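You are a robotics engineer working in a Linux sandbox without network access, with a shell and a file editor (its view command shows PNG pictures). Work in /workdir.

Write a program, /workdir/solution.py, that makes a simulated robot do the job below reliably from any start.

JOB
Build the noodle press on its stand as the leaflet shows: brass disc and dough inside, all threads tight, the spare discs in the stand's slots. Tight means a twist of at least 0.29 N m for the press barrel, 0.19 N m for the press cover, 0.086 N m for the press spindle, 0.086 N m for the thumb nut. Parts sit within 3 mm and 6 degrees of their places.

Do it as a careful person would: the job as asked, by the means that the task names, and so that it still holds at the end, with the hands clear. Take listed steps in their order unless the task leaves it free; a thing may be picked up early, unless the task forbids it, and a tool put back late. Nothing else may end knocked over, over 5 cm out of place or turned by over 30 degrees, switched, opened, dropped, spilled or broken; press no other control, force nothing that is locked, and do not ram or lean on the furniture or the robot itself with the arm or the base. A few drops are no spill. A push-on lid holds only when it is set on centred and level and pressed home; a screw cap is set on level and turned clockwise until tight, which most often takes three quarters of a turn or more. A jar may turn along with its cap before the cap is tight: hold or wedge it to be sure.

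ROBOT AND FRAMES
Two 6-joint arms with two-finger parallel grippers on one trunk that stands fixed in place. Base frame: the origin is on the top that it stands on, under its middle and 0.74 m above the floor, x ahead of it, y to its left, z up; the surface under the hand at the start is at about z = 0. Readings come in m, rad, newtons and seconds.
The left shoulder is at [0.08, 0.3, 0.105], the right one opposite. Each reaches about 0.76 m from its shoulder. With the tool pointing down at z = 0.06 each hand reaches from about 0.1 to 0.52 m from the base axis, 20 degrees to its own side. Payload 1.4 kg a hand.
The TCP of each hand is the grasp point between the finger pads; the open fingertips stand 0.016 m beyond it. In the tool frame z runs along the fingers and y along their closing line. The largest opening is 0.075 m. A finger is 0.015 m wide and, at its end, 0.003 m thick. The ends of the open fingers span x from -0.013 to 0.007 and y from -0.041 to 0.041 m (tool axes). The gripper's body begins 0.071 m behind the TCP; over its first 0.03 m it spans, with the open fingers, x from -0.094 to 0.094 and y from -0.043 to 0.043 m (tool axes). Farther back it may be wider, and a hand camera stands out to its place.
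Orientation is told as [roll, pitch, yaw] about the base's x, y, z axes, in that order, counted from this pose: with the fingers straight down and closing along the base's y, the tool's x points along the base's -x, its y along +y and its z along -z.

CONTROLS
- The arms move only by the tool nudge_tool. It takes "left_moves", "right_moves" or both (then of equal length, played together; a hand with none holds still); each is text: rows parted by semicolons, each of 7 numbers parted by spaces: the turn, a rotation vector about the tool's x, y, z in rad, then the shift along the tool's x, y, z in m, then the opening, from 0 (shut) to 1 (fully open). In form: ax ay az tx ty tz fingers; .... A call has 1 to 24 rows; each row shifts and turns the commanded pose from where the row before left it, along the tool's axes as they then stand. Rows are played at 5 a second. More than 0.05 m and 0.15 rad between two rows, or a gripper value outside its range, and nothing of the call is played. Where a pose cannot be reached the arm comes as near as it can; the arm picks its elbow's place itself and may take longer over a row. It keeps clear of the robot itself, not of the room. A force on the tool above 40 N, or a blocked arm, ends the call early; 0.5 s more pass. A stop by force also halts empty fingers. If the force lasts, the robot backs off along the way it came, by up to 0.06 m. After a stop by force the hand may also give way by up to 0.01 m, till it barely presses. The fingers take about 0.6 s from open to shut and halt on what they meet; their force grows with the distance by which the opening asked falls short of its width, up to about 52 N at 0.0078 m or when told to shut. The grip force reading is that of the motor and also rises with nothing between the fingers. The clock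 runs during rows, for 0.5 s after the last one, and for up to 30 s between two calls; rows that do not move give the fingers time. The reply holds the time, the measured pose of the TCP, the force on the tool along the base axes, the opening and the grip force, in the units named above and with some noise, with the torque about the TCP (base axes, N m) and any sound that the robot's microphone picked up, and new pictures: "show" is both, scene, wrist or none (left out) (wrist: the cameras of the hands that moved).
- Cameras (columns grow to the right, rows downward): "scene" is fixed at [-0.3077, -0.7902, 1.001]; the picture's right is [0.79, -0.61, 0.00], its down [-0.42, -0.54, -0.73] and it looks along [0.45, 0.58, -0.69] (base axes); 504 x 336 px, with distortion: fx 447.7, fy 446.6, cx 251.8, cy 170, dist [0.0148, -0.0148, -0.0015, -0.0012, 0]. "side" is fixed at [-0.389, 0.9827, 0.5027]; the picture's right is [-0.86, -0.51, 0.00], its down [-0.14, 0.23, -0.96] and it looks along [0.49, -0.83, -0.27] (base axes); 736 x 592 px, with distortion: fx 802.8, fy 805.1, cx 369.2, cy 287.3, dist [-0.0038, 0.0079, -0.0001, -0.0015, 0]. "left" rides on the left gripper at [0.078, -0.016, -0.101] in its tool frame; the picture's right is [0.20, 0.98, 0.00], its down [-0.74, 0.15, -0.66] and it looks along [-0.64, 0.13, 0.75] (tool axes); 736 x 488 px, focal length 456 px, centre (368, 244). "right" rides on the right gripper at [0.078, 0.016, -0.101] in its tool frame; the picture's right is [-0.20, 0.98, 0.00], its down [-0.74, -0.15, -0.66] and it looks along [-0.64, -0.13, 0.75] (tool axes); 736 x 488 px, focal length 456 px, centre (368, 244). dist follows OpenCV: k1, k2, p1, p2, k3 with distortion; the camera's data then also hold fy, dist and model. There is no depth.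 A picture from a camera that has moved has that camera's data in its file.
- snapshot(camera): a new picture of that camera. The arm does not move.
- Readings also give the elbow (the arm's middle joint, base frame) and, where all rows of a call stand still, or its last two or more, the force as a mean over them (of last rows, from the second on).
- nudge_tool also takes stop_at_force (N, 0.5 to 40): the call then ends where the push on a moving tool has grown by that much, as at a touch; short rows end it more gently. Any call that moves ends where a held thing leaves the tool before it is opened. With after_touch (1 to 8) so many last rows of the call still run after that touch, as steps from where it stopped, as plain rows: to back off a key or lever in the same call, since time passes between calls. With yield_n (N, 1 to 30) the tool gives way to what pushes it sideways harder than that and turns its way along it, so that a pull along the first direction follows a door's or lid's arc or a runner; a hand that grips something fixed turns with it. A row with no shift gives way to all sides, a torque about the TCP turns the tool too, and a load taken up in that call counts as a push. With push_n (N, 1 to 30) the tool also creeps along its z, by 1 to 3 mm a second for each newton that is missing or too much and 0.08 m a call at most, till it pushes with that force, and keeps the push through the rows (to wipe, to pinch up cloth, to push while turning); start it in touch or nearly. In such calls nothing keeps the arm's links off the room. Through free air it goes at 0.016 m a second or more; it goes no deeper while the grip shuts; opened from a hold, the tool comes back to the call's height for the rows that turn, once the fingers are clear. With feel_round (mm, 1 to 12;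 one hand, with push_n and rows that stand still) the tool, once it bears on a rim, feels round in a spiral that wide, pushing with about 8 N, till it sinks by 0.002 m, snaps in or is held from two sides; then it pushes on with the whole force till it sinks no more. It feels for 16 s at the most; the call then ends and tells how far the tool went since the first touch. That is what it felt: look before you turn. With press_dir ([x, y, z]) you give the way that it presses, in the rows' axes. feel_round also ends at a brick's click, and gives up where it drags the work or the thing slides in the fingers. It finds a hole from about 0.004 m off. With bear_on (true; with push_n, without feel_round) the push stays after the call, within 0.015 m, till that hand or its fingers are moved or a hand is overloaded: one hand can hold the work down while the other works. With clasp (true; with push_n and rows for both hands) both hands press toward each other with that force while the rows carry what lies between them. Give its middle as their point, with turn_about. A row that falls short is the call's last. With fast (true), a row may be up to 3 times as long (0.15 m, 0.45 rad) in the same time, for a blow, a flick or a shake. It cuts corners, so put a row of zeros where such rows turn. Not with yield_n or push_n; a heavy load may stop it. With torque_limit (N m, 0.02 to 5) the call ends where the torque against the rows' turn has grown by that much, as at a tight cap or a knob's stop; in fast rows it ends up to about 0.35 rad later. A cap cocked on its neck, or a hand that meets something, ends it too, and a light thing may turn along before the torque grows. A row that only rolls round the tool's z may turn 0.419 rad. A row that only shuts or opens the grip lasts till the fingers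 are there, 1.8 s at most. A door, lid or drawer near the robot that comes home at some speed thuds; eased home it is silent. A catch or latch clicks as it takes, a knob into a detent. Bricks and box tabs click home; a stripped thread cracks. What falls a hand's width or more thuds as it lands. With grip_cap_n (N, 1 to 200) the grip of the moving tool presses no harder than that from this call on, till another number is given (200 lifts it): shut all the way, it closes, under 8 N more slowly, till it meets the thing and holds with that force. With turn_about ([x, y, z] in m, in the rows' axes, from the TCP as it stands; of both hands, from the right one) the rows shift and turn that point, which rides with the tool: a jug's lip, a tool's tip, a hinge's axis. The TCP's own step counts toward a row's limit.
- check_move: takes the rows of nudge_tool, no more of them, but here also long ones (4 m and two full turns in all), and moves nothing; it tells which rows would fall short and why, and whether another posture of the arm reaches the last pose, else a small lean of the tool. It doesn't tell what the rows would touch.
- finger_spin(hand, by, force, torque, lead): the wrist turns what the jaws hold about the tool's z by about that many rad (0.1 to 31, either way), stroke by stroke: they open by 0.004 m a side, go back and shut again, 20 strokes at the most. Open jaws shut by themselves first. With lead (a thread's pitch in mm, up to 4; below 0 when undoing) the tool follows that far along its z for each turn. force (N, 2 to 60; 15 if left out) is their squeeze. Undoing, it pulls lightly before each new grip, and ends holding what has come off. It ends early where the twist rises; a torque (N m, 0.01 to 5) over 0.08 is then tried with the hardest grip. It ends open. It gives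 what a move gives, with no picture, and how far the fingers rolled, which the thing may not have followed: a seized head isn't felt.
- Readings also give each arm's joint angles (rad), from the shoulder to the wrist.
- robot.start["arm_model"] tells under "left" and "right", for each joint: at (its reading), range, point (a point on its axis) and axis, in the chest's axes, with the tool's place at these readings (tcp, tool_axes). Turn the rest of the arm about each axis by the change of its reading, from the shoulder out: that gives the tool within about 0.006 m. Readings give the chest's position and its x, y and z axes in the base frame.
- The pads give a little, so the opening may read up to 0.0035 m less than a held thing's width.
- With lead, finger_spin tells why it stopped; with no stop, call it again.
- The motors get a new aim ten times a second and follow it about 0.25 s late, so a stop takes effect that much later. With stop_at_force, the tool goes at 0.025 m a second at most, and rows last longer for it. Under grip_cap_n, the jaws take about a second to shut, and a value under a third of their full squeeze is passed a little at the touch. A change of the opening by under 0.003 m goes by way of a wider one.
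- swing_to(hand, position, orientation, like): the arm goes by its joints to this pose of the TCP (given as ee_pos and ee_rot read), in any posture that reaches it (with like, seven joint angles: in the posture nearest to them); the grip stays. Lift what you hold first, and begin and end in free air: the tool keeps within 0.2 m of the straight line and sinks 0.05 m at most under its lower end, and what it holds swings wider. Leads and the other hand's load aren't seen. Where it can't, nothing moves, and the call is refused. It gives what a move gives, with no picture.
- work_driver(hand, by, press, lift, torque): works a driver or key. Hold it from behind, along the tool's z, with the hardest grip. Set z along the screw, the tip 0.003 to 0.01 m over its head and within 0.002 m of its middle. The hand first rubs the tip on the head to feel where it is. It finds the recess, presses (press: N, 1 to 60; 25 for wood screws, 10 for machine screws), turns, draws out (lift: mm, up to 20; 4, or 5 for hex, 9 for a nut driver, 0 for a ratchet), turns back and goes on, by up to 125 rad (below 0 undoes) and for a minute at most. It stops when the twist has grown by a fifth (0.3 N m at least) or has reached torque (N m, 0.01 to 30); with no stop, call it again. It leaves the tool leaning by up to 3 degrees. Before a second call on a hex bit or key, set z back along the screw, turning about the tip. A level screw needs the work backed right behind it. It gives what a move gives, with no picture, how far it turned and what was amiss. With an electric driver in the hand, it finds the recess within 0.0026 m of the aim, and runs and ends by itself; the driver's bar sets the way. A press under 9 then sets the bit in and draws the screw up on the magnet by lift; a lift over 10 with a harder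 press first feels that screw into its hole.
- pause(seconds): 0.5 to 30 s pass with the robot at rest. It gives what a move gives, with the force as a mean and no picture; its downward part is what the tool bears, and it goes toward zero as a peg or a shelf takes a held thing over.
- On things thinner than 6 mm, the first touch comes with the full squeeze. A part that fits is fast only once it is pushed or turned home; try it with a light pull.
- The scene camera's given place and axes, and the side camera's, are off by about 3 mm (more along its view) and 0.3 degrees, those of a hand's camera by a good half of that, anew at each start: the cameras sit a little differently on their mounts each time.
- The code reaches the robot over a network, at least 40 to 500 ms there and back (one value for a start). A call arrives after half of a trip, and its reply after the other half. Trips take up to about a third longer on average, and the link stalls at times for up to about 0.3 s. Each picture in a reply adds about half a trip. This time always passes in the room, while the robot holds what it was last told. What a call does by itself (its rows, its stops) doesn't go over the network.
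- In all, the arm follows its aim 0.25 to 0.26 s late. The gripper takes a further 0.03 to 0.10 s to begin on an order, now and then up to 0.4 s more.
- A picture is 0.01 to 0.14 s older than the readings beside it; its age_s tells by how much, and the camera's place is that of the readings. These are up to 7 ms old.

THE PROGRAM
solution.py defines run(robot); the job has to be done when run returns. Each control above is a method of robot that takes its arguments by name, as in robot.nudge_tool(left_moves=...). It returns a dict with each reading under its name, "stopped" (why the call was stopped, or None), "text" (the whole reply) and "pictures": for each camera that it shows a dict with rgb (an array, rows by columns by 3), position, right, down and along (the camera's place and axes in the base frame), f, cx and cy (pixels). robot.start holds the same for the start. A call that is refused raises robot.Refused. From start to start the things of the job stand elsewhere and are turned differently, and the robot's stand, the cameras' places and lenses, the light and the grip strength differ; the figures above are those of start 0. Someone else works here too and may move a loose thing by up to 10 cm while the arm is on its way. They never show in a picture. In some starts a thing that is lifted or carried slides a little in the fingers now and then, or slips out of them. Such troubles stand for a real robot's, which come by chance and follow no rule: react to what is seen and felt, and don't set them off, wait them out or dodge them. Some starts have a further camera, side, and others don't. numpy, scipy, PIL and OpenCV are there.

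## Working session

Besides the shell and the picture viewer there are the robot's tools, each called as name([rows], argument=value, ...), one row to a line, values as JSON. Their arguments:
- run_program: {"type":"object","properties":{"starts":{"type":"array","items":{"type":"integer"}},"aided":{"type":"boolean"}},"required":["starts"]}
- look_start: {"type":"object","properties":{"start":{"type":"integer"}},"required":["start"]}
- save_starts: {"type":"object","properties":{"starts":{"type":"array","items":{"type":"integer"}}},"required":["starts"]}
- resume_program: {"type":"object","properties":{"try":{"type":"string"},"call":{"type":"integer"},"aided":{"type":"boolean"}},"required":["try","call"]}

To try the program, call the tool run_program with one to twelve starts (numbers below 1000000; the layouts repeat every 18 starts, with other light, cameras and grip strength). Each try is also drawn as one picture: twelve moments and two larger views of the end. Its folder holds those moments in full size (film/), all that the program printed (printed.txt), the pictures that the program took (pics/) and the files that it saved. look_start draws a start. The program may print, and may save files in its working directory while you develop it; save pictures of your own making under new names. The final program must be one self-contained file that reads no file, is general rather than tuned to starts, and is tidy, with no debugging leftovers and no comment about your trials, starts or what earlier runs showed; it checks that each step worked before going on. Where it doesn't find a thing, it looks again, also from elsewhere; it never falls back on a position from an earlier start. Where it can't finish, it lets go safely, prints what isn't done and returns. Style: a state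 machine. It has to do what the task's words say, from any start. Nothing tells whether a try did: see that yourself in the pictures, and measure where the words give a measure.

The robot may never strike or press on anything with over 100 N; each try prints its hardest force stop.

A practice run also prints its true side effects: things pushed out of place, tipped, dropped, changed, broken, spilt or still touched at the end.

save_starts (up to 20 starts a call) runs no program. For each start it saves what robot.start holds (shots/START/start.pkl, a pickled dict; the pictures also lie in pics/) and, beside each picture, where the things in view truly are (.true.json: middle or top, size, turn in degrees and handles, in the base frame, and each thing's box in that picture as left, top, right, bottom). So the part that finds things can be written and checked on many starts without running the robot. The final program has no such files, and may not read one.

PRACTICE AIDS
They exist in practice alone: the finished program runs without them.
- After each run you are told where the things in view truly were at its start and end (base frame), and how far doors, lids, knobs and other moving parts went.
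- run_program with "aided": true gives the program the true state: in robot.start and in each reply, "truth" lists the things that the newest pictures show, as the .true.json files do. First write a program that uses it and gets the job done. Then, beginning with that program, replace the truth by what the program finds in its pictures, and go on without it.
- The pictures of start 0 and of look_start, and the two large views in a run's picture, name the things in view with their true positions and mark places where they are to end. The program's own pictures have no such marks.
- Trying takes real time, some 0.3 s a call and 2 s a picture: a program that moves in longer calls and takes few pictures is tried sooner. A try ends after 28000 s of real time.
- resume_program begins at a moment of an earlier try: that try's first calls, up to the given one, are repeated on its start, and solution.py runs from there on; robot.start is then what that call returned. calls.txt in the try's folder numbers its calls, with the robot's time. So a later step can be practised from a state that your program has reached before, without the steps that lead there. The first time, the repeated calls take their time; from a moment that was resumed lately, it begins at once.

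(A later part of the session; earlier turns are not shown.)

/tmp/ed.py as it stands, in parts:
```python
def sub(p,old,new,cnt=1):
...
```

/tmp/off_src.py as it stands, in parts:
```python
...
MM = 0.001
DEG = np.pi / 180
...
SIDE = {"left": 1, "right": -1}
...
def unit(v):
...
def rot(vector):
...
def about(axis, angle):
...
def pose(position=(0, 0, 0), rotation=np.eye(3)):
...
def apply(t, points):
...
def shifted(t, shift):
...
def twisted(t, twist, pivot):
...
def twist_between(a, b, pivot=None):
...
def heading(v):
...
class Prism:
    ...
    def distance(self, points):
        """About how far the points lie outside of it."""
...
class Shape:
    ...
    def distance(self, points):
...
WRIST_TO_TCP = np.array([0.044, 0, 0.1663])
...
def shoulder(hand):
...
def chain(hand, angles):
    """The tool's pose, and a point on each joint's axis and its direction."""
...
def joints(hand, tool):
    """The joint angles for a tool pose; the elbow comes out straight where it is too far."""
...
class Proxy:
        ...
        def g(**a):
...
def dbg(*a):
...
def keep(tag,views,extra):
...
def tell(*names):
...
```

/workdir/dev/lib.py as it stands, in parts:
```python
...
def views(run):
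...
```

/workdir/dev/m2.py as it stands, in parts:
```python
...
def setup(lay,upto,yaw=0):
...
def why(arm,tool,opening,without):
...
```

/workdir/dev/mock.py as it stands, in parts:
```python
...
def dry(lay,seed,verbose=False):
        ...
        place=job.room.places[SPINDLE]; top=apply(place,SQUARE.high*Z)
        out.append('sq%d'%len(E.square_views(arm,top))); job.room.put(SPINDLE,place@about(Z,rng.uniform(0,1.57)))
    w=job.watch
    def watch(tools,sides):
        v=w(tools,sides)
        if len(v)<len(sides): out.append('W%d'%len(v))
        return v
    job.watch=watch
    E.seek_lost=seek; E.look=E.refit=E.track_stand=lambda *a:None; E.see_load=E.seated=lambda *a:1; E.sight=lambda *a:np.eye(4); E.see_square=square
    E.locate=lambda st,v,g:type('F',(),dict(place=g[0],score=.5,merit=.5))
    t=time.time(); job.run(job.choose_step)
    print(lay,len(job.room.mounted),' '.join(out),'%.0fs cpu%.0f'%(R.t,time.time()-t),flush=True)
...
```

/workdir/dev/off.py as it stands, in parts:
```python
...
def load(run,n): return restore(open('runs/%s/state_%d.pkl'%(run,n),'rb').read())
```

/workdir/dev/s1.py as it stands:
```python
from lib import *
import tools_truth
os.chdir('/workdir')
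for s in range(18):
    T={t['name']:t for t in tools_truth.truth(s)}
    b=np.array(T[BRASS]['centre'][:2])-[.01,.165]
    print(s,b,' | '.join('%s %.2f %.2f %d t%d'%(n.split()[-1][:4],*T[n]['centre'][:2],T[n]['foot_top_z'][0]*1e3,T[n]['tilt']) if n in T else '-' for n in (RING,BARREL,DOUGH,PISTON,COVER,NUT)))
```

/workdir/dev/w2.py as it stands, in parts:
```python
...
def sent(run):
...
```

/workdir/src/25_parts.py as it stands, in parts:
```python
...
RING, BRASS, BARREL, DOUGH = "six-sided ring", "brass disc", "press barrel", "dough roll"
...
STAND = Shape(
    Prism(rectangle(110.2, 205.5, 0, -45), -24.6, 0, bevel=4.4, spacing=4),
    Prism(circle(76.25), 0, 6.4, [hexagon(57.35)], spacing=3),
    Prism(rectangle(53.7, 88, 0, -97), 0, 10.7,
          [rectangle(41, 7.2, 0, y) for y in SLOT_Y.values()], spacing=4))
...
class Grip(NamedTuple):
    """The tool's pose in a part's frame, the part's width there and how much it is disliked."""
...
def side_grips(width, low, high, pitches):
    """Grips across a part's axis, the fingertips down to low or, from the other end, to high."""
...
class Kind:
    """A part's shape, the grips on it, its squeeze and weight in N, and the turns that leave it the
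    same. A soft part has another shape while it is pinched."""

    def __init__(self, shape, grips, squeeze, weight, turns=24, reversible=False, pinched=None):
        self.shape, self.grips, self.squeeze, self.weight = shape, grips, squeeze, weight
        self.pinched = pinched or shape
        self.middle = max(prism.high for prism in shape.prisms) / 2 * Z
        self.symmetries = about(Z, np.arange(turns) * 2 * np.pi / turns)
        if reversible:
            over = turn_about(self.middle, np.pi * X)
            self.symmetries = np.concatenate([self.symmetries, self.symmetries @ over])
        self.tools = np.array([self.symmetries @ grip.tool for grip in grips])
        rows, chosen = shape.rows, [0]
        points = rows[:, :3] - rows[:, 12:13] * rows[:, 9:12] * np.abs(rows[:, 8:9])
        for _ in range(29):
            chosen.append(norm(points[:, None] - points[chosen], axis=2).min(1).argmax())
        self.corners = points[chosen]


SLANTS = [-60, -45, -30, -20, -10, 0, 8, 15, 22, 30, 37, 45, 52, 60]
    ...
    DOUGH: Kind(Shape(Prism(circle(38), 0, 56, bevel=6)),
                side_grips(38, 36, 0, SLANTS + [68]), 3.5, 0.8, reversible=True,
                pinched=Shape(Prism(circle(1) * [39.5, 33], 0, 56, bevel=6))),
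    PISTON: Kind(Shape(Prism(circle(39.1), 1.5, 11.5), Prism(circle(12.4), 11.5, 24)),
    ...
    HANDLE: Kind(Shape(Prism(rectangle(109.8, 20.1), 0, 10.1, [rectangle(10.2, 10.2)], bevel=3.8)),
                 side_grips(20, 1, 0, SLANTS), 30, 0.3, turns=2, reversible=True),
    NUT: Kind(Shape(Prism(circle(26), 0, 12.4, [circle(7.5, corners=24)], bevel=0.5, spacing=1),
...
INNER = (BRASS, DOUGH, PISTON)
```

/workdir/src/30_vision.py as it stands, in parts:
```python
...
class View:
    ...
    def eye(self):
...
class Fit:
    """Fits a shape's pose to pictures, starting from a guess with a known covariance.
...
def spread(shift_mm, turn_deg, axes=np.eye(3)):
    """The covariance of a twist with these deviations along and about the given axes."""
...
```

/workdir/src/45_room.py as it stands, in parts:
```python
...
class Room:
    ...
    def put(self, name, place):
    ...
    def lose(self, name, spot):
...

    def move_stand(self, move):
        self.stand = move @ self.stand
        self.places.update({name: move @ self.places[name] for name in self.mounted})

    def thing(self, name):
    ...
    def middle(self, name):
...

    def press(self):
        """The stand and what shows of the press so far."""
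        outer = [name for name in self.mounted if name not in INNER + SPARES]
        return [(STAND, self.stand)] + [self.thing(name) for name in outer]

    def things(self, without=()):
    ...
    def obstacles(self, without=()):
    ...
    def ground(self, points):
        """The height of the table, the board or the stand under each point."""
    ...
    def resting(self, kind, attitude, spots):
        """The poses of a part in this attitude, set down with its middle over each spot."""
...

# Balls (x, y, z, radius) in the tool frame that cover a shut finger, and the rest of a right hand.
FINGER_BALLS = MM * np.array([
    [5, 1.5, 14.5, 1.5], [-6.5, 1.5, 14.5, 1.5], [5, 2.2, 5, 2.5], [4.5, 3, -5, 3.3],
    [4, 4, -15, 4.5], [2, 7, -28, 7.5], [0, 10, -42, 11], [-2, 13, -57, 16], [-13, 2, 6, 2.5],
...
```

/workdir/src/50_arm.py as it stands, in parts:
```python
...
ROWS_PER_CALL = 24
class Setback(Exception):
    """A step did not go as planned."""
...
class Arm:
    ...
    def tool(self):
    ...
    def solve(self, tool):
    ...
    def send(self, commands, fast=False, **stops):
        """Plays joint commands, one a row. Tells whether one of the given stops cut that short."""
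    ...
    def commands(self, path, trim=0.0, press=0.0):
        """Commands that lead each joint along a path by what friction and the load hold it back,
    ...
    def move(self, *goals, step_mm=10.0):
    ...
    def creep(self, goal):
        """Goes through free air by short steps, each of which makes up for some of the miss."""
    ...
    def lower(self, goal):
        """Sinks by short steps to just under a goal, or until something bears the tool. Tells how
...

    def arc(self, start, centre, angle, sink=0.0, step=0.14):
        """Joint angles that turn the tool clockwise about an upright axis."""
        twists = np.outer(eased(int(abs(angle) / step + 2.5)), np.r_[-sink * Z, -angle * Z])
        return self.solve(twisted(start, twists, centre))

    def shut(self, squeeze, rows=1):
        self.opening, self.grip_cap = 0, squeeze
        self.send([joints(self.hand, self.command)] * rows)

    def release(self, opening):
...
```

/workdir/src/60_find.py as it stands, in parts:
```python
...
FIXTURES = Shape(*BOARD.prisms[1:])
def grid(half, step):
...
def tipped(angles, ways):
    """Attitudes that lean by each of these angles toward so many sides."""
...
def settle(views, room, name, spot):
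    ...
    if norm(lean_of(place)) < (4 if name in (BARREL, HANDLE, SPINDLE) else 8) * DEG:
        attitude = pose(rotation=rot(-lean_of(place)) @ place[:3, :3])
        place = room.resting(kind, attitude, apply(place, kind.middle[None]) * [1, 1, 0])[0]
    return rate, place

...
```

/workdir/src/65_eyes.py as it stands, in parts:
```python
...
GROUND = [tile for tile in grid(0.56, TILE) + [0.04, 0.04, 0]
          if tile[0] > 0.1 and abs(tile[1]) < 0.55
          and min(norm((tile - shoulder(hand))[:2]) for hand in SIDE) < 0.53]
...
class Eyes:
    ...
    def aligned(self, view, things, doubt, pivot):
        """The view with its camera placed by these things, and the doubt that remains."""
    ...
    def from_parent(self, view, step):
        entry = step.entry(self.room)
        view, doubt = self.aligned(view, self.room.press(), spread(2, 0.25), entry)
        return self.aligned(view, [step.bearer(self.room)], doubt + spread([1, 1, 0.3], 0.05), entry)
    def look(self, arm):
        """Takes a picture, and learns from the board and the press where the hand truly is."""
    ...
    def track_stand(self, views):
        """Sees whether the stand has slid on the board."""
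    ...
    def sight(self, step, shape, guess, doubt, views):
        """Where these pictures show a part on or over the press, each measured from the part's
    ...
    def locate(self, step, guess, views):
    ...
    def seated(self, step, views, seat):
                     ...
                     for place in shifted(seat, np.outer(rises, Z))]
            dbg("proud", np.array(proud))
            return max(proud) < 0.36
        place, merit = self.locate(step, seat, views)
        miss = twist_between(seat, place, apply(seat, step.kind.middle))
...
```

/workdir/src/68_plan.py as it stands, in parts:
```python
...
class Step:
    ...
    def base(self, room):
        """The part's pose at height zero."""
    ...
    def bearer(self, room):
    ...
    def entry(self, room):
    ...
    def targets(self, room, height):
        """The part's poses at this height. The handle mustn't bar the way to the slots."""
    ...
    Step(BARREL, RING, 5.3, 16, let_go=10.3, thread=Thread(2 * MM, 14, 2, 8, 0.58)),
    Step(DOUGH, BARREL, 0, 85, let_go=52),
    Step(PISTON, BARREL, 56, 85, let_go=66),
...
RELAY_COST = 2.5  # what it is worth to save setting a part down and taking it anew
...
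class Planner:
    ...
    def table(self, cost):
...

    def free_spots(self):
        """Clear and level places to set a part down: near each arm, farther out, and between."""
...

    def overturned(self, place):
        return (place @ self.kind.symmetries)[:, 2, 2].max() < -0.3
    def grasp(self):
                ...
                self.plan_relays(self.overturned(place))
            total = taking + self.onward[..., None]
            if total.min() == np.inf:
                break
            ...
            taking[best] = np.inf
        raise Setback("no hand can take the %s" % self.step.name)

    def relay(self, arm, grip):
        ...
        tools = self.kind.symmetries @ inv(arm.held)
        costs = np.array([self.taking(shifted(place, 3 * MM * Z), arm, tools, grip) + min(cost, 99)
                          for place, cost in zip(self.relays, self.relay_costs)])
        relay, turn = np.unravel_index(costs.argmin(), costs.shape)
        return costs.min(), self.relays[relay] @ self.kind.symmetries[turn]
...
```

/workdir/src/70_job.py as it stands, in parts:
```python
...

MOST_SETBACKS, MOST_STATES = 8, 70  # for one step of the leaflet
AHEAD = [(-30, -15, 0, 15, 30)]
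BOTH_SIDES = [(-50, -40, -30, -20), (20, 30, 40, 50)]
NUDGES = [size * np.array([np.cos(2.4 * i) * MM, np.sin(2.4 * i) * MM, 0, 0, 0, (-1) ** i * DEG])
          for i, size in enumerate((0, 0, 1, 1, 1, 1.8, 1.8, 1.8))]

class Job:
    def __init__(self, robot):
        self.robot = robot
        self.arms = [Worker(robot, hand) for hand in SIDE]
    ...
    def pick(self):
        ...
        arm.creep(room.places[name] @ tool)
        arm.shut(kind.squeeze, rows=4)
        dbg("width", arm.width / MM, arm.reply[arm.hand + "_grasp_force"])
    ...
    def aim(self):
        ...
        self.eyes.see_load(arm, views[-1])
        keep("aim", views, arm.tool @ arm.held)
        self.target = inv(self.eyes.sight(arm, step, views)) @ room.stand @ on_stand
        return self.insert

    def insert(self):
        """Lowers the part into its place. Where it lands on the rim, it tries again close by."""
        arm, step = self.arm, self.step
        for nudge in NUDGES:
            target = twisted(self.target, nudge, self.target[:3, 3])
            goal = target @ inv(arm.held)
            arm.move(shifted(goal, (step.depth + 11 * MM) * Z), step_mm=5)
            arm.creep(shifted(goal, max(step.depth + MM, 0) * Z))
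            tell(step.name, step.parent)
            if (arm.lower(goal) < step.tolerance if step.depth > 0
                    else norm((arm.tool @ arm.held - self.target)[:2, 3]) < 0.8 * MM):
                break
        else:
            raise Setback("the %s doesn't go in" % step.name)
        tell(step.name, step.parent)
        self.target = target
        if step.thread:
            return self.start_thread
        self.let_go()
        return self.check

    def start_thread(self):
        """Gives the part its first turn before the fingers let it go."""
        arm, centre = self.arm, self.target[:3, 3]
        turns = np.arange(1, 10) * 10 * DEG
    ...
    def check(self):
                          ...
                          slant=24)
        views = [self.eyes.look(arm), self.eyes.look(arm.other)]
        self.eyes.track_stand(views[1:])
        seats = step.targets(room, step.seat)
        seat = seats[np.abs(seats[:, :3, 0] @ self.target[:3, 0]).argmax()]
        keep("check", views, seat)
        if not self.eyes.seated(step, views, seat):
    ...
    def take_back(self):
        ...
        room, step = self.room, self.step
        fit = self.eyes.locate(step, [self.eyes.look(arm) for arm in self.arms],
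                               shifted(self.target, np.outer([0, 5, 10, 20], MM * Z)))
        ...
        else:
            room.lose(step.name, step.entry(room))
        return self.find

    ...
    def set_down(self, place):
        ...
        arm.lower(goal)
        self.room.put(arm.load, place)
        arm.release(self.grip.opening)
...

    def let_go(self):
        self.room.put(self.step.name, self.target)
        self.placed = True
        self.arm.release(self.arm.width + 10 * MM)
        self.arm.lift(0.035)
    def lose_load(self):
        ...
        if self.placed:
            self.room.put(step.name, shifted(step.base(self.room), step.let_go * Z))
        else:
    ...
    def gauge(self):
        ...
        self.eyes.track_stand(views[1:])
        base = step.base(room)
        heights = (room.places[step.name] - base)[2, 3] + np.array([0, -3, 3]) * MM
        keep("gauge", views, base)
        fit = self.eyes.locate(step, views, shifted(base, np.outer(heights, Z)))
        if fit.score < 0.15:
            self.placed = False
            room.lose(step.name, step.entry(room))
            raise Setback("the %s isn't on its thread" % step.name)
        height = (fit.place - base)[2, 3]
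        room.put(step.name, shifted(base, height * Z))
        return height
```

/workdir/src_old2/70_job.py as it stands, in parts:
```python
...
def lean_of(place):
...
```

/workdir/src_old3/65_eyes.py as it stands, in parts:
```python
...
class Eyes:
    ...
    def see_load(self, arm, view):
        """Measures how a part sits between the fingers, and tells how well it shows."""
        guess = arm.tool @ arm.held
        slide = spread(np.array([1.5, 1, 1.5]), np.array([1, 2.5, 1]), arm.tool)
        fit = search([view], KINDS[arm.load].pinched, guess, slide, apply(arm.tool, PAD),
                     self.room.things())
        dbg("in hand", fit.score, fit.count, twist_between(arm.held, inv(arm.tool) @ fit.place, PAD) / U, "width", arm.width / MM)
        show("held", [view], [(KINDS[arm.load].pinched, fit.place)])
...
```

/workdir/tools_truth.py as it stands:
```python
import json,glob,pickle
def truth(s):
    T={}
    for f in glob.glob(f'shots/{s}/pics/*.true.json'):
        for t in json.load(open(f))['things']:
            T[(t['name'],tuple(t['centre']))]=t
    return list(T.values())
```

```bash
cd /workdir; for f in runs/02[0-3]_*/log.txt; do awk '/== pick dough/{f=1} /== choose_step dough/{f=0} f' $f | grep -E " width [0-9.]+ |in hand" | sed -E 's/.*in hand ([0-9.]+) [0-9]+ \[(.*)\].*width (.*)/ih \1 w \3/; s/^ *[0-9]+ +[0-9]+ width/W/' | tr '\n' ';' | sed "s|^|${f:5:11} |"; echo; done | grep W | cut -c1-200; awk '/== aim dough/{f=1} /== choose_step dough/{f=0} f' runs/023_start28/log.txt | grep -v -E "creep|cal " | cut -c1-160
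```

```text
020_start19 W 33.00 0.00;ih 0.29 w 33.00;ih 0.18 w 33.00;ih 0.14 w 33.00;ih 0.13 w 33.00;ih 0.11 w 33.00;ih 0.17 w 33.00;
020_start31 W 32.50 0.50;ih 0.63 w 32.50;ih 0.73 w 32.50;ih 0.67 w 32.50;ih 0.73 w 32.50;ih 0.08 w 32.40;
020_start34 W 33.30 2.50;ih 0.60 w 33.30;ih 0.76 w 33.30;ih 0.76 w 33.30;ih 0.78 w 33.30;ih 0.79 w 33.30;ih 0.78 w 33.30;
021_start18 W 31.90 3.30;ih 0.67 w 31.90;ih 0.63 w 31.90;ih 0.55 w 31.90;
021_start19 W 30.00 6.00;ih 0.36 w 30.00;ih 0.43 w 30.00;ih 0.31 w 30.00;
021_start26 W 32.00 3.20;ih 0.52 w 32.00;ih 0.59 w 32.00;ih 0.51 w 32.00;
021_start28 W 34.80 1.60;ih 0.52 w 34.80;ih 0.52 w 34.80;ih 0.51 w 34.80;
021_start31 W 31.60 3.70;ih 0.41 w 31.60;ih 0.52 w 31.60;ih 0.55 w 31.60;
021_start33 W 31.80 3.20;ih 0.78 w 32.00;ih 0.78 w 32.00;ih 0.85 w 32.00;
021_start34 W 30.00 6.80;ih 0.43 w 30.00;ih 0.43 w 30.00;ih 0.41 w 30.00;
023_start18 W 31.30 4.20;ih 0.62 w 31.30;ih 0.63 w 31.30;ih 0.67 w 31.30;
023_start19 W 31.40 4.20;ih 0.61 w 31.40;ih 0.68 w 31.40;ih 0.67 w 31.40;
023_start21 W 31.30 4.40;ih 0.42 w 31.60;ih 0.49 w 31.60;ih 0.53 w 31.60;
023_start28 W 31.60 3.50;ih 0.55 w 31.60;ih 0.65 w 31.60;ih 0.72 w 31.60;
023_start31 W 29.50 7.60;ih 0.40 w 29.50;ih 0.46 w 29.50;ih 0.43 w 29.50;
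023_start34 W 31.80 4.00;ih 0.59 w 31.80;ih 0.62 w 31.80;ih 0.58 w 31.80;
023_start35 W 33.10 2.20;ih 0.20 w 25.90;ih 0.33 w 24.50;ih 0.53 w 24.50;
023_start47 W 31.80 3.90;ih 0.58 w 31.80;ih 0.73 w 31.80;ih 0.74 w 31.80;
 435   635 == aim dough roll real 787
 436   635 in hand 0.65 62 [-0.34  0.2   0.01  0.68  1.14  1.61] width 31.60
 438   638 way 25.00 False 12
 441   642 way 25.00 False 9
 443   646   aligned 0.64 159 [ 0.21 -0.4  -0.1  -0.01 -0.03  0.03]
 443   646   aligned 0.66 144 [-0.19 -0.24 -0.34  0.04  0.02 -0.13]
 443   646 stand 0.51 1547 [ 0.13  0.14  0.   -0.   -0.   -0.22] was [39.89 25.61]
 443   646   TRUTH s stand [ 380 -170   12   49] yaw -90 tilt 0
 444   646 in hand 0.72 63 [-0.25  0.01  0.06  0.24  0.74  0.79] width 31.60
 444   646   aligned 0.48 236 [-0.61  2.57  0.95  0.15  0.13  0.01]
 444   646   sight 0.42 94 [ 2.21 -9.08 -0.33  1.42 -1.87  0.27]
 444   646   aligned 0.44 205 [-2.36  0.46  0.38  0.02  0.01 -0.01]
 444   646   sight 0.43 96 [-0.76 -1.6   0.31  0.11 -0.45 -0.56]
 444   646   aligned 0.54 152 [-0.7  -0.92  1.52  0.15 -0.01  0.  ]
 444   646   sight 0.71 61 [ 0.63  0.92 -1.52 -0.13  0.18  0.14]
 444   646 sighted [-0.92 -0.71  0.45  0.66 -0.67 -0.42] +- [0.32 0.28 0.23 0.45 0.49 0.64]
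 444   646 == insert dough roll real 805
 449   656   TRUTH gh roll [ 378 -125  129  187] yaw -11 tilt 2  barrel [ 380 -125   43  128] yaw 139 tilt 0
 464   673   lowered -3.51 [ 0.27  1.17 -2.33 -0.02  0.26  0.17]
 464   673   TRUTH gh roll [ 379 -124   93  151] yaw -11 tilt 2  barrel [ 380 -125   43  128] yaw 139 tilt 0
 467   682   !! MOVED six-sided ring [0.38, -0.125, 0.046] [0.371, -0.13, 0.069] 86.00 3
 467   682   !! MOVED brass disc [0.38, -0.126, 0.042] [0.371, -0.131, 0.065] -110.00 3
 467   682   !! MOVED press barrel [0.38, -0.125, 0.086] [0.372, -0.129, 0.109] 140.00 3
 467   682 == check dough roll real 840
 468   682 way 25.00 False 4
 469   685   !! MOVED six-sided ring [0.371, -0.13, 0.07] [0.361, -0.146, 0.081] 100.00 5
 469   685   !! MOVED brass disc [0.371, -0.131, 0.065] [0.361, -0.147, 0.077] -96.00 5
 469   685   !! MOVED press barrel [0.372, -0.129, 0.109] [0.363, -0.144, 0.12] 153.00 5
 471   685   aligned 0.69 143 [-0.15 -0.1  -0.88  0.19  0.2  -0.09]
 471   685 stand 0.32 797 [ 0.06  0.43  0.   -0.   -0.   -0.16] was [39.89 25.61]
 471   685   TRUTH s stand [ 380 -170   12   49] yaw -90 tilt 0
 471   685   aligned 0.24 180 [-1.82  0.66  2.21  0.11  0.15 -0.  ]
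 471   685   aligned 0.09 188 [ 1.97  3.5  -0.57  0.08 -0.04  0.  ]
 471   685 locate dough roll 0.26 13 [0.4  0.53 0.62] [0.01 0.11] yaw -0.25 [0.26] [13]
 471   685   TRUTH gh roll [ 361 -144   76  135] yaw 3 tilt 5
 471   685   aligned 0.24 180 [-1.82  0.66  2.21  0.11  0.15 -0.  ]
 471   685   aligned 0.09 188 [ 1.97  3.5  -0.57  0.08 -0.04  0.  ]
 471   685 locate dough roll 0.17 64 [-0.28  0.17 41.72] [-0.5   0.49] yaw -0.29 [0.17 0.17 0.14 0.1  0.12] [64, 78, 92, 111, 141]
 471   685   TRUTH gh roll [ 361 -144   76  135] yaw 3 tilt 5
```

```bash
cd /workdir; export OMP_NUM_THREADS=1 OPENBLAS_NUM_THREADS=1; awk '/== pick cross/{f=1} f' runs/023_start35/log.txt | grep -v -E "creep|cal |aligned" | cut -c1-160 | head -40; cat dev/m2.py | head -30; cd dev; python3 s1.py | cut -c1-230
```

```text
 778  1021 == pick cross handle real 1433
 778  1021 grasp right grip 7 pitch 14.99 total 6.69 take 0.34 min 0.27 0.69 relays 25
 779  1021 way 25.00 False 13
 782  1034 way 25.00 False 13
 784  1037 refit cross handle 0.66 136 [ 1.9   0.27 -2.17 -0.03 -0.86  0.09]
 786  1040 refit cross handle 0.63 148 [-0.   -0.36  0.69 -0.12  0.16 -0.08]
 791  1046 width 19.60 27.60
 792  1047   !! MOVED cross handle [0.295, -0.355, 0.025] [0.296, -0.356, 0.056] 1.00 0
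 793  1047 in hand 0.50 132 [ 1.1   0.11 -1.57  2.25  0.8  -0.5 ] width 19.60
 793  1047 == carry cross handle real 1467
 793  1047 delivery inf relayed 6.52
 793  1047 == regrip cross handle real 1468
 794  1047 way 25.00 False 18
 796  1053 in hand 0.52 128 [ 0.87  0.07 -0.92 -1.99 -0.69  0.34] width 19.60
 804  1061   lowered -4.00 [-1.3  -0.31  3.    0.06 -0.02  0.08]
 808  1065 refit cross handle 0.53 136 [-1.45  6.13 -7.06  2.92  1.2   0.25]
 808  1065 == pick cross handle real 1486
 808  1065 SETBACK no hand can take the cross handle
 808  1065 == recover cross handle real 1495
 810  1076 == find cross handle real 1501
 811  1076 way 25.00 False 16
 814  1080 way 25.00 False 5
 817  1083 way 25.00 False 5
 819  1085 square 40.75 0.47 [32 21 16 14 13 13 12 11 10  9  9  8  9  9 10  9 10 10 10 13 14 16 22 32 41 45 47 47 45 39]
 819  1085   TRUTH spindle [380 -75 122 225] yaw -49 tilt 0
 819  1085 == pick cross handle real 1509
 819  1085 SETBACK no hand can take the cross handle
 819  1085 == recover cross handle real 1519
 821  1097 == find cross handle real 1526
 822  1097 way 25.00 False 9
 825  1100 way 25.00 False 5
 828  1102 way 25.00 False 5
 830  1104 square 40.65 0.37 [36 35 32 29 22 19 19 18 17 14 13 12 11 12 11  9  9  9  9  8  8 10 11 12 15 16 24 32 33 35]
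 830  1104   TRUTH spindle [380 -75 122 225] yaw -49 tilt 0
 830  1104 == pick cross handle real 1535
 830  1104 SETBACK no hand can take the cross handle
 830  1104 == recover cross handle real 1544
 832  1116 == find cross handle real 1550
 833  1116 way 25.00 False 9
 836  1119 way 25.00 False 5
from mock import *
def setup(lay,upto,yaw=0):
    T={t['name']:t for t in tools_truth.truth(lay)}
    board=pose(np.array(T[BRASS]['centre'])*[1,1,0]-[.01,.165,0]); R=Fake(); job=R.job=Job(R); room=job.room=Room(board)
    for a in job.arms: a.room=room; a.aim=a.solve(a.parked); a.send([a.aim])
    room.leaflets=leaflet(lay,board)
    for n in list(room.lost): t=T[n]; room.put(n,pose(t['centre'])@about(Z,t['yaw']*DEG)@about(X,t['tilt']*DEG)@pose(-KINDS[n].middle))
    for st in STEPS:
        if st.name==upto: break
        room.put(st.name,shifted(st.base(room),st.seat*Z)@about(Z,yaw*DEG*(st.name==HANDLE))); room.mounted.append(st.name)
    job.step=st; return job
def why(arm,tool,opening,without):
    room=arm.room; names=['board','stand']+[n for n in room.places if n not in without]+['leaflet']*len(room.leaflets)+['pole','platter','table','self','guard','other']
    a=arm.calibration.angles(tool); g=arm.gaps(a,opening,without)
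    return 'm%.2f '%arm.calibration.margin(a)+' '.join('%s %.0f'%(names[i][-9:],g[i]*1e3) for i in np.argsort(g)[:3])
if __name__=='__main__':
  for lay in (1,):
    for yaw in (0,20,45,65,90,110):
        job=setup(lay,STEEL,yaw); arm=job.arms[1]; st=job.step; o=[]
        for t in st.targets(job.room,st.let_go)[0]@st.kind.tools[0]:
            p=np.arctan2(t[0,2],-t[2,2])/DEG
            if t[1,1]>0 and 42<p<62: o.append('%2.0f: %s'%(p,why(arm,t,8*MM,[STEEL])))
        print(lay,yaw,' | '.join(sorted(o)))
0 [ 0.29 -0.1 ] ring 0.36 0.14 12 t0 | barr 0.23 0.25 0 t0 | roll 0.16 -0.03 12 t0 | pist 0.34 0.24 0 t0 | cove 0.15 -0.21 -2 t19 | nut 0.21 -0.31 12 t0
1 [0.34 0.05] ring 0.27 0.30 12 t0 | barr 0.29 0.38 0 t0 | roll 0.42 0.39 0 t0 | pist 0.15 0.20 0 t0 | cove 0.15 -0.07 0 t0 | nut 0.27 -0.04 12 t0
2 [ 0.34 -0.05] ring 0.18 0.20 -1 t12 | barr 0.25 0.29 0 t0 | roll 0.16 0.04 -7 t90 | pist 0.28 0.09 12 t0 | cove 0.16 -0.12 0 t0 | nut 0.39 -0.26 12 t0
3 [0.29 0.  ] ring 0.13 -0.10 -3 t13 | barr 0.37 0.19 12 t0 | roll 0.14 0.17 0 t0 | pist 0.26 0.32 0 t0 | cove 0.28 -0.34 0 t0 | nut 0.41 0.04 12 t0
4 [ 0.34 -0.05] ring 0.44 0.09 12 t0 | barr 0.49 0.21 0 t0 | roll 0.25 0.18 12 t0 | pist 0.36 0.29 0 t0 | cove 0.19 -0.23 -3 t15 | nut 0.45 -0.37 0 t0
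5 [0.34 0.  ] ring 0.17 0.21 0 t0 | barr 0.32 0.38 -8 t90 | roll 0.27 0.11 12 t0 | pist 0.42 0.35 0 t0 | cove 0.50 -0.27 0 t0 | nut 0.16 0.00 0 t0
6 [0.34 0.05] ring 0.25 0.27 12 t0 | barr 0.50 0.41 -3 t90 | roll 0.15 0.16 0 t0 | pist 0.20 0.12 -2 t41 | cove 0.42 -0.30 0 t0 | nut 0.24 -0.16 12 t0
7 [ 0.34 -0.05] ring 0.20 0.11 -3 t21 | barr 0.19 0.27 0 t0 | roll 0.41 0.18 12 t0 | pist 0.18 -0.09 0 t0 | cove 0.49 -0.35 -2 t14 | nut 0.47 -0.18 12 t0
8 [ 0.34 -0.15] ring 0.41 0.16 -4 t18 | barr 0.19 0.19 -6 t90 | roll 0.30 0.20 0 t0 | pist 0.16 -0.06 0 t0 | cove 0.33 -0.48 0 t0 | nut 0.51 -0.43 0 t0
9 [ 0.29 -0.1 ] ring 0.22 0.20 12 t0 | barr 0.32 0.23 0 t0 | roll 0.13 -0.00 0 t0 | pist 0.39 0.06 12 t0 | cove 0.25 -0.29 12 t0 | nut 0.40 -0.43 0 t180
10 [ 0.34 -0.15] ring 0.18 -0.24 0 t0 | barr 0.18 0.09 0 t0 | roll 0.16 -0.02 0 t0 | pist 0.29 0.17 0 t0 | cove 0.25 -0.01 12 t0 | nut 0.40 -0.34 12 t0
11 [ 0.34 -0.05] ring 0.16 -0.00 0 t0 | barr 0.33 0.19 12 t0 | roll 0.19 0.14 0 t0 | pist 0.22 0.23 12 t0 | cove 0.16 -0.08 0 t0 | nut 0.24 -0.17 12 t0
12 [0.29 0.  ] ring 0.18 0.13 12 t0 | barr 0.32 0.36 -9 t90 | roll 0.24 0.35 0 t0 | pist 0.37 0.35 0 t0 | cove 0.43 -0.32 -2 t13 | nut 0.14 -0.19 0 t0
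13 [ 0.34 -0.1 ] ring 0.34 0.14 12 t0 | barr 0.15 0.08 0 t0 | roll 0.23 -0.03 12 t0 | pist 0.23 0.15 12 t0 | cove 0.41 -0.30 12 t0 | nut 0.43 -0.42 0 t0
14 [ 0.34 -0.05] ring 0.27 0.04 12 t0 | barr 0.28 0.32 -8 t90 | roll 0.28 0.13 12 t0 | pist 0.24 0.30 0 t0 | cove 0.45 -0.39 0 t0 | nut 0.18 -0.01 0 t0
15 [ 0.34 -0.15] ring 0.26 0.01 12 t0 | barr 0.23 0.10 12 t0 | roll 0.17 -0.06 -8 t90 | pist 0.36 0.19 0 t0 | cove 0.18 -0.36 0 t0 | nut 0.37 -0.36 12 t0
16 [ 0.34 -0.1 ] ring 0.25 -0.23 12 t0 | barr 0.43 0.12 12 t0 | roll 0.45 0.04 12 t0 | pist 0.17 0.13 0 t0 | cove 0.15 -0.09 0 t0 | nut 0.46 -0.29 12 t0
17 [ 0.34 -0.1 ] ring 0.27 0.00 12 t0 | barr 0.17 0.00 0 t0 | roll 0.52 0.15 0 t0 | pist 0.47 0.23 0 t0 | cove 0.33 -0.44 0 t0 | nut 0.25 -0.41 -3 t35
```

```bash
cd /workdir; cp -r src src_old5; cat > /tmp/e1.py <<'E'
import sys; sys.path.insert(0,'/workdir/dev')
from ed import *
J='/workdir/src/70_job.py'; E='/workdir/src/65_eyes.py'; P='/workdir/src/68_plan.py'; A='/workdir/src/50_arm.py'; R='/workdir/src/45_room.py'; K='/workdir/src/25_parts.py'; F='/workdir/src/60_find.py'
between(J,"NUDGES = [","\n\nclass Job","")
sub(J,"""        keep("aim", views, arm.tool @ arm.held)
        self.target = inv(self.eyes.sight(arm, step, views)) @ room.stand @ on_stand
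""","""        guess = arm.tool @ arm.held
        keep("aim", views, guess)
        seen, _ = self.eyes.sight(step, step.kind.pinched, guess, spread(1.6, 0.3), views)
        self.target = guess @ inv(seen) @ room.stand @ on_stand
""")
between(J,"    def insert(self):","    def start_thread",'''    def insert(self):
        """Lowers the part into its place. Where it lands on the rim, it is rubbed in lightly."""
        arm, step = self.arm, self.step
        goal = self.target @ inv(arm.held)
        for tolerance in np.arange(0.7, 1.5, 0.1) * MM:
            arm.move(shifted(goal, (step.depth + 11 * MM) * Z), step_mm=5)
            arm.creep(shifted(goal, max(step.depth + MM, 0) * Z))
            tell(step.name, step.parent)
            if step.depth > 0 or norm((arm.tool @ arm.held - self.target)[:2, 3]) < tolerance:
                break
        rubs = 0
        while step.depth > 0 and arm.lower(goal) > step.tolerance:
            if rubs == MOST_RUBS:
                raise Setback("the %s doesn't go in" % step.name)
            goal, rubs = arm.rub(goal, self.target[:3, 3], rubs), rubs + 1
            tell(step.name, step.parent)
        tell(step.name, step.parent)
        self.target = goal @ arm.held
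        if step.thread:
            return self.start_thread
        self.let_go()
        return self.check

''')
sub(J,"MOST_SETBACKS, MOST_STATES = 8, 70  # for one step of the leaflet\n","MOST_SETBACKS, MOST_STATES = 8, 70  # for one step of the leaflet\nMOST_RUBS = 10\n")
sub(A,"    def arc(self, start",'''    def rub(self, goal, centre, count):
        """Goes to and fro over a goal, another way at each count, while a rim bears the load. Gives
        the goal, moved under the tool if that has sunk."""
        rows, height = (count + np.arange(1, ROWS_PER_CALL + 1) / ROWS_PER_CALL), self.tool[2, 3]
        shifts = rot(np.outer(3.7 * rows, Z)) @ X * np.sin(3 * np.pi * rows)[:, None]
        turns = np.outer(np.sin(2 * np.pi * rows), Z)
        twists = np.c_[shifts * min(3 + count / 2, 5) * MM, turns * min(2 + count, 6) * DEG]
        self.send(self.commands(self.solve(twisted(self.aimed, twists, centre)), self.trim))
        dbg("  rubbed", count, twist_between(goal, self.tool, centre) / U, self.reply[self.hand + "_wrist_force"])
        if self.tool[2, 3] > height - 2.5 * MM:
            return goal
        return twisted(goal, twist_between(goal, self.tool, centre) * [1, 1, 0, 0, 0, 1], centre)

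    def arc(self, start''')
# dough
sub(A,'''    def shut(self, squeeze, rows=1):
        self.opening, self.grip_cap = 0, squeeze
        self.send([joints(self.hand, self.command)] * rows)
''','''    def shut(self, squeeze, openings=(0,)):
        self.grip_cap = squeeze
        for self.opening in openings:
            self.send([joints(self.hand, self.command)])
''')
sub(J,"arm.shut(kind.squeeze, rows=4)","arm.shut(kind.squeeze, kind.closing)")
sub(K,'''    same. A soft part has another shape while it is pinched."""

    def __init__(self, shape, grips, squeeze, weight, turns=24, reversible=False, pinched=None):
        self.shape, self.grips, self.squeeze, self.weight = shape, grips, squeeze, weight
        self.pinched = pinched or shape
''','''    same. On a soft part the fingers close by stages (mm), and it has another shape when pinched."""

    def __init__(self, shape, grips, squeeze, weight, turns=24, reversible=False, closing=(0, 0),
                 pinched=None):
        self.shape, self.grips, self.squeeze, self.weight = shape, grips, squeeze, weight
        self.closing, self.pinched = np.array(closing) * MM, pinched or shape
''')
sub(K,"side_grips(38, 36, 0, SLANTS + [68]), 3.5, 0.8, reversible=True,\n","side_grips(38, 38, 0, SLANTS + [68]), 6, 0.8, reversible=True,\n                closing=(42, 37.5, 34, 30.5, 30.5),\n")
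sub(P,"let_go=52","let_go=57")
sub(K,"side_grips(20, 1, 0, SLANTS), 30, 0.3, turns=2","[Grip(shifted(tool, x * X), width, cost + 15 * abs(x)) for x in (0, -0.033)\n                  for tool, width, cost in side_grips(20, 2, 0, SLANTS)],\n                 30, 0.3, turns=2")
# check / gauge / take_back
sub(J,"""        views = [self.eyes.look(arm), self.eyes.look(arm.other)]
        self.eyes.track_stand(views[1:])
""","""        views = [self.eyes.look(arm), self.eyes.look(arm.other)]
""")
between(J,"        fit = self.eyes.locate(step, [self.eyes.look(arm) for arm in self.arms],","        else:\n            room.lose(step.name, step.entry(room))",'''        views = [self.eyes.look(arm) for arm in self.arms]
        place, merit = max((self.eyes.locate(step, shifted(self.target, rise * MM * Z), views)
                            for rise in (0, 7, 14, 21)), key=lambda found: found[1])
        if merit > 0.27 and step.name not in INNER:
            room.put(step.name, place)
''')
between(J,"        self.eyes.track_stand(views[1:])\n        base = step.base(room)",None,'''        base = step.base(room)
        keep("gauge", views, base)
        place, merit = self.eyes.locate(step, room.places[step.name], views)
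        if merit < 0.12:
            self.placed = False
            room.lose(step.name, step.entry(room))
            raise Setback("the %s isn't on its thread" % step.name)
        height = (place - base)[2, 3]
        dbg("gauge", height / MM, merit)
        room.put(step.name, shifted(base, max(height, step.seat) * Z))
        return height


''')
sub(R,'''    def move_stand(self, move):
        self.stand = move @ self.stand
        self.places.update({name: move @ self.places[name] for name in self.mounted})
''','''    def move_stand(self, move):
        self.stand = move @ self.stand
        self.places.update({name: move @ self.places[name] for name in self.mounted})
''')
sub(R,'''    def press(self):
        """The stand and what shows of the press so far."""
        outer = [name for name in self.mounted if name not in INNER + SPARES]
        return [(STAND, self.stand)] + [self.thing(name) for name in outer]
''','''    def press(self, without=()):
        """The stand and what shows of the press so far."""
        return [(STAND, self.stand)] + [
            self.thing(name) for name, place in self.places.items()
            if norm((place - self.stand)[:2, 3]) < MM and name not in (*INNER, *without)]
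''')
sub(R,'''

# Balls (x, y, z''','''
    def levelled(self, kind, place):
        """The pose in which a part that leans a little comes to rest."""
        attitude = pose(rotation=rot(-lean_of(place)) @ place[:3, :3])
        return self.resting(kind, attitude, apply(place, kind.middle[None]) * [1, 1, 0])[0]


# Balls (x, y, z''')
sub(F,'''        attitude = pose(rotation=rot(-lean_of(place)) @ place[:3, :3])
        place = room.resting(kind, attitude, apply(place, kind.middle[None]) * [1, 1, 0])[0]
''','''        place = room.levelled(kind, place)
''')
sub(E,"self.aligned(view, self.room.press(), spread(2, 0.25), entry)","self.aligned(view, self.room.press([step.name]), spread(2, 0.25), entry)")
sub(J,"self.room.put(arm.load, place)","self.room.put(arm.load, self.room.levelled(self.step.kind, place))")
sub(J,"""        self.room.put(self.step.name, self.target)
        self.placed = True
""","""        self.room.put(self.step.name, self.seat(self.step.let_go))
        self.placed = True
""")
sub(J,"self.room.put(step.name, shifted(step.base(self.room), step.let_go * Z))","self.room.put(step.name, self.seat(step.let_go))")
sub(J,"""        seats = step.targets(room, step.seat)
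        seat = seats[np.abs(seats[:, :3, 0] @ self.target[:3, 0]).argmax()]
""","""        seat = self.seat(step.seat)
""")
sub(J,"    def let_go(self):",'''    def seat(self, height):
        """The part's pose at this height, turned the way it was brought."""
        seats = self.step.targets(self.room, height)
        return seats[np.abs(seats[:, :3, 0] @ self.target[:3, 0]).argmax()]

    def let_go(self):''')
sub(E,'''            dbg("proud", np.array(proud))
            return max(proud) < 0.36
''','''            barrel = Fit(views, *step.bearer(self.room), spread(0.5, 0.3), (3, 2),
                         self.room.things([step.name, BARREL]))
            dbg("proud", np.array(proud), "barrel", barrel.merit)
            return max(proud) < 0.42 and barrel.merit > 0.25
''')
# relays
between(P,"    def free_spots(self):","    def overturned(self",'''    def free_spots(self, rounds):
        """Clear and level places to set a part down: near each arm, farther out, and between."""
        spots = np.array([tile + shift for tile in GROUND for shift in grid(0.03, 0.02)])
        heights = self.room.ground(spots[:, None] + grid(0.035, 0.035))
        spots = spots + heights[:, 4:5] * Z
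        clearance = np.min([shape.distance(apply(inv(place), spots + 0.045 * Z))
                            for shape, place in self.room.obstacles([self.step.name])[1:-1]
                            + [(FIXTURES, self.room.board)]], 0)
        worth = (np.minimum(clearance, 0.08) - 10 * np.ptp(heights, 1)
                 - np.maximum(np.abs(spots[:, 1]) - 0.42, 0))
        left, right = (norm((spots - shoulder(hand))[:, :2], axis=1) for hand in SIDE)
        between, chosen = np.maximum(np.maximum(left, right) - 0.37, 0), []
        for astray in [left - 0.27, right - 0.27, left - 0.37, right - 0.37] + [between] * rounds:
            chosen.append(spots[(worth - 0.5 * np.abs(astray)).argmax()] * [1, 1, 0])
            worth -= 2 * np.maximum(0.05 - norm((spots - chosen[-1])[:, :2], axis=1), 0)
        return np.array(chosen)

    def plan_relays(self, overturned):
        if len(self.relays):
            return
        attitudes = tipped([0], 1) + (tipped([98], 8) if overturned else [])
        if len(self.kind.symmetries) < 24:
            attitudes += list(about(Z, np.arange(20, 180, 20) * DEG))
        spots = self.free_spots(1 if overturned else 6)
        places = np.vstack([self.room.resting(self.kind, attitude, spots) for attitude in attitudes])
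        footing = self.room.ground(apply(places, 1.2 * self.kind.corners))
        self.relays = places[np.ptp(footing, 1) == 0]
        taking = self.table(partial(self.taking, self.relays[:, None])).min(-1)
        for _ in range(2):
            rest = (self.grip_costs + self.onward)[..., None]
            self.relay_costs = RELAY_COST + (taking + rest).min((0, 1))
            self.onward = np.minimum(self.onward, (taking + self.relay_costs).min(-1))

''')
between(P,"        costs = np.array([self.taking(shifted(place, 3","        relay, turn = np.unr",'''        costs = (self.taking(shifted(self.relays[:, None], 3 * MM * Z), arm, tools, grip)
                 + np.minimum(self.relay_costs, 99)[:, None])
''')
sub(P,"            total = taking + self.onward[..., None]\n","            total = taking + np.minimum(self.onward, 99)[..., None]\n")
sub(P,"""        raise Setback("no hand can take the %s" % self.step.name)""","""        self.room.lose(self.step.name, self.room.middle(self.step.name))
        raise Setback("no hand can take the %s" % self.step.name)""")
M='/workdir/dev/mock.py'
sub(M,"E.sight=lambda *a:np.eye(4);","E.sight=lambda st,sh,g,d,v:(g,.5);")
sub(M,"    E.locate=lambda st,v,g:type('F',(),dict(place=g[0],score=.5,merit=.5))\n","")
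E
python3 /tmp/e1.py; export OMP_NUM_THREADS=1 OPENBLAS_NUM_THREADS=1; cd dev; (timeout 500 python3 mock.py "[9,17,1]" 1 > /tmp/m1 2>&1 &  timeout 500 python3 mock.py "[6,2,8]" 1 > /tmp/m2 2>&1; wait); cat /tmp/m1 /tmp/m2 | cut -c1-700; grep -B6 "fell short" ../runs/023_start18/log.txt | cut -c1-250; grep -c "would meet" ../runs/023_start28/calls.txt; cat w2.py | head
```

```text
9 12 |rin r37/1 |dis r15/1 |bar l22/0 Sr8,160/2 |rol r22/0 |pis l29/1 |cov r14/1 Sr29,140/2 |spi r29/0 Sl59,110/3 w9 |han sq3 r0/6 l45/2 W1 |nut r29/9 w25~ l30/2 W1 Sr59,110/3 |dis r24/1 w9 |dis r19/1 w9 w25~ w9 w25~ |dis r19/0 w25~ w25~ w25~ 1214s cpu62
17 12 |rin l21/1 |dis r15/1 |bar r15/0 Sr22,130/2 |rol l37/0 |pis l29/1 |cov r22/1 Sr29,130/2 w25~ |spi r37/0 Sr51,110/3 w25~ |han sq3 r8/6 r45/2 |nut r9/2 Sr51,110/3 |dis r19/1 w25~ w9~ |dis r19/0 w9~ w25~ w9 |dis r19/0 w9 w25~ 1204s cpu57
1 12 |rin l14/2 |dis l9/1 |bar l15/0 Sl22,130/2 w25~ |rol l22/0 |pis r37/1 |cov l22/1 w25~ w25~ Sl29,130/2 |spi r45/0 Sl52,110/2 |han sq3 r8/6 l37/2 |nut l37/1 Sl52,110/3 |dis l9/1 w25~ w9 |dis l19/1 |dis l14/1 w25~ w25~ 1179s cpu39
6 12 |rin l8/1 |dis l15/1 |bar l36/4 w25~ Sl22,130/2 w25~ |rol r37/0 |pis l10/1 |cov r29/1 Sl37,130/2 |spi r45/0 Sl52,110/3 |han sq3 r45/1 |nut l37/1 Sl52,110/3 |dis l14/1 w25~ w25~ |dis l19/1 w25~ w9~ |dis r24/1 w25~ w9 w9~ w9~ 1156s cpu56
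2 12 |rin l11/2 |dis l15/1 |bar l22/0 Sr29,140/2 |rol r30/3 w25~ |pis l29/1 |cov l29/1 w9~ Sr29,119/2 |spi r37/0 Sr59,119/2 |han sq3 r8/6 l45/2 |nut r37/1 Sr59,119/3 |dis r24/1 w25~ |dis r19/1 w25~ w9~ |dis r24/0 w9 w25~ 1156s cpu48
8 12 |rin l16/1 w25~ w9 |dis r9/1 w25~ |bar r45/1 W0 Sr8,160/2 W0 |rol r45/0 |pis r22/1 |cov r14/1 Sr22,140/2 |spi r29/0 Sr59,119/2 |han sq3 r29/1 |nut r37/1 Sr59,119/3 |dis r24/2 w25~ |dis r19/0 w25~ w9 |dis r19/0 w25~ 1104s cpu38
1129  1575   !! MOVED copper disc [0.201, -0.07, 0.035] [0.2, -0.07, 0.066] -179.00 90
1130  1575 cal right 0.54 598 [-0.56  0.49 -0.89 -0.16 -0.04 -0.05]
1130  1575 in hand 0.73 51 [ 0.05 -0.69 -0.11  0.17  0.23 -0.28] width 1.70
1130  1575 == carry copper disc real 2266
1131  1575 way 25.00 True 33
1132  1581   !! right hand out of reach, approached as far as the arm can: row 13 (row 13: the arm can't take that pose from this posture; short by 0.009 m and 0.035 rad)
1133  1582 SETBACK the right arm fell short
0
import pickle,numpy as np,sys
def sent(run):
    o=[];f=open('/workdir/runs/%s/sent.pkl'%run,'rb')
    while True:
        try:o.append(pickle.load(f))
        except EOFError: return o
if __name__=='__main__':
  for s in (19,28,47,31,34,18,35,21):
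    S=[x for x in sent('023_start%d'%s) if x[2]=='dough roll']
    print(s,' '.join('%.1f/%.1f'%(x[8]['grip_width']*1e3,x[8]['grasp_force']) for x in S[::2]))
```

```bash
cd /workdir/dev; export OMP_NUM_THREADS=1 OPENBLAS_NUM_THREADS=1; cat > q2.py <<'E'
from m2 import *
from w2 import sent
for x in sent('023_start18'):
    if x[0] in(1132,1133):
        c=x[4]; t=chain(x[1],c)[0]; w=apply(t,-WRIST_TO_TCP)-shoulder(x[1])
        for i in range(6,20): print(i,c[i],w[i]*1e3,t[i,:3,3]*1e3)
job=setup(8,BARREL); off.dbg=lambda *a:0
for seed in range(4):
  rng=np.random.default_rng(seed*100+8)
  for a in job.arms: a.calibration.values[:6]=rng.normal(0,0.025,6)
  arm=job.arms[0]; point=job.step.entry(job.room)
  eye, bearing = arm.mount[:3, 3], heading(point - shoulder(arm.hand)); slant=35
  ray = np.sin(slant * DEG) * unit(-eye * [1, 1, 0]) + np.cos(slant * DEG) * Z
  for yaw in(-30,30):
   for d in (0.28,0.32,0.37):
    o=[]
    for p in (15,25,35,45):
      t=pose(point) @ about(Z, bearing + yaw * DEG) @ about(Y, np.pi - p * DEG) @ pose(-eye - d*ray)
      o.append('z%.0f %s'%(t[2,3]*1e3,why(arm,t,0.075,[])[:18]))
    if seed==1: print(yaw,d,o)
E
python3 q2.py; grep -c check_move ../runs/023_start28/calls.txt; grep -n check_move ../runs/023_start28/calls.txt | awk -F: '{if($1==p+1)c++; else {if(c>5)print p,c; c=0}; p=$1}'
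```

```text
6 [ 1.14 -0.49 -0.01 -0.25 -0.05 -1.  ] [ 54.62 120.35 348.29] [128.87 -79.67 314.03]
7 [ 1.09 -0.49 -0.12 -0.24 -0.05 -0.93] [ 53.49 102.77 374.79] [140.37 -87.1  350.41]
8 [ 1.04 -0.5  -0.24 -0.24 -0.05 -0.86] [ 49.06  82.95 399.37] [149.47 -98.68 386.28]
9 [ 0.98 -0.5  -0.36 -0.23 -0.04 -0.79] [ 41.05  61.47 421.66] [ 155.61 -114.03  421.23]
10 [ 0.93 -0.5  -0.48 -0.22 -0.04 -0.72] [ 29.17  38.84 441.4 ] [ 158.24 -132.78  455.07]
11 [ 0.87 -0.51 -0.59 -0.22 -0.04 -0.65] [ 13.8   16.42 457.74] [ 156.95 -153.76  486.42]
12 [ 0.82 -0.51 -0.71 -0.21 -0.04 -0.58] [ -4.62  -4.94 470.5 ] [ 151.73 -175.99  514.82]
13 [ 0.77 -0.51 -0.82 -0.2  -0.03 -0.51] [-25.46 -24.52 479.68] [ 142.8  -198.55  539.95]
14 [ 0.72 -0.51 -0.93 -0.19 -0.03 -0.44] [-48.6  -42.24 485.56] [ 130.25 -221.16  562.18]
15 [ 0.67 -0.52 -1.04 -0.19 -0.03 -0.38] [-73.18 -57.47 488.17] [ 114.57 -242.9   581.13]
16 [ 0.63 -0.48 -1.05 -0.21 -0.03 -0.35] [-64.72 -47.55 493.45] [ 127.29 -237.98  585.79]
17 [ 0.62 -0.45 -0.95 -0.22 -0.03 -0.37] [-30.71 -21.91 493.7 ] [ 160.83 -215.78  566.71]
18 [ 0.61 -0.41 -0.87 -0.24 -0.04 -0.38] [ -0.05  -0.04 490.69] [ 190.1  -198.37  547.55]
19 [ 0.59 -0.38 -0.79 -0.26 -0.04 -0.39] [ 30.88  20.74 483.96] [ 218.01 -182.64  524.98]
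-30 0.28 ['z159 m0.05 stand 112 id', 'z138 m0.42 stand 100 bo', 'z115 m0.73 ough roll 85', 'z90 m0.97 ough roll 36']
-30 0.32 ['z184 m-0.01 guard 119 s', 'z158 m0.36 board 130 st', 'z129 m0.66 ough roll 90', 'z97 m0.92 ough roll 34']
-30 0.37 ['z217 m-0.10 self 109 gu', 'z183 m0.26 guard 129 se', 'z146 m0.55 ough roll 10', 'z106 m0.83 ough roll 46']
30 0.28 ['z159 m-0.10 other 53 pp', 'z138 m0.35 other 62 ppe', 'z115 m0.67 pper disc 43', 'z90 m0.97 pper disc 22']
30 0.32 ['z184 m-0.18 other 58 po', 'z158 m0.28 pole 55 othe', 'z129 m0.59 pole 30 pper', 'z97 m0.90 pole 15 pper']
30 0.37 ['z217 m-0.40 pole 66 oth', 'z183 m0.17 pole 13 othe', 'z146 m0.48 pole -15 oth', 'z106 m0.76 pole -31 pis']
268
205 102
```

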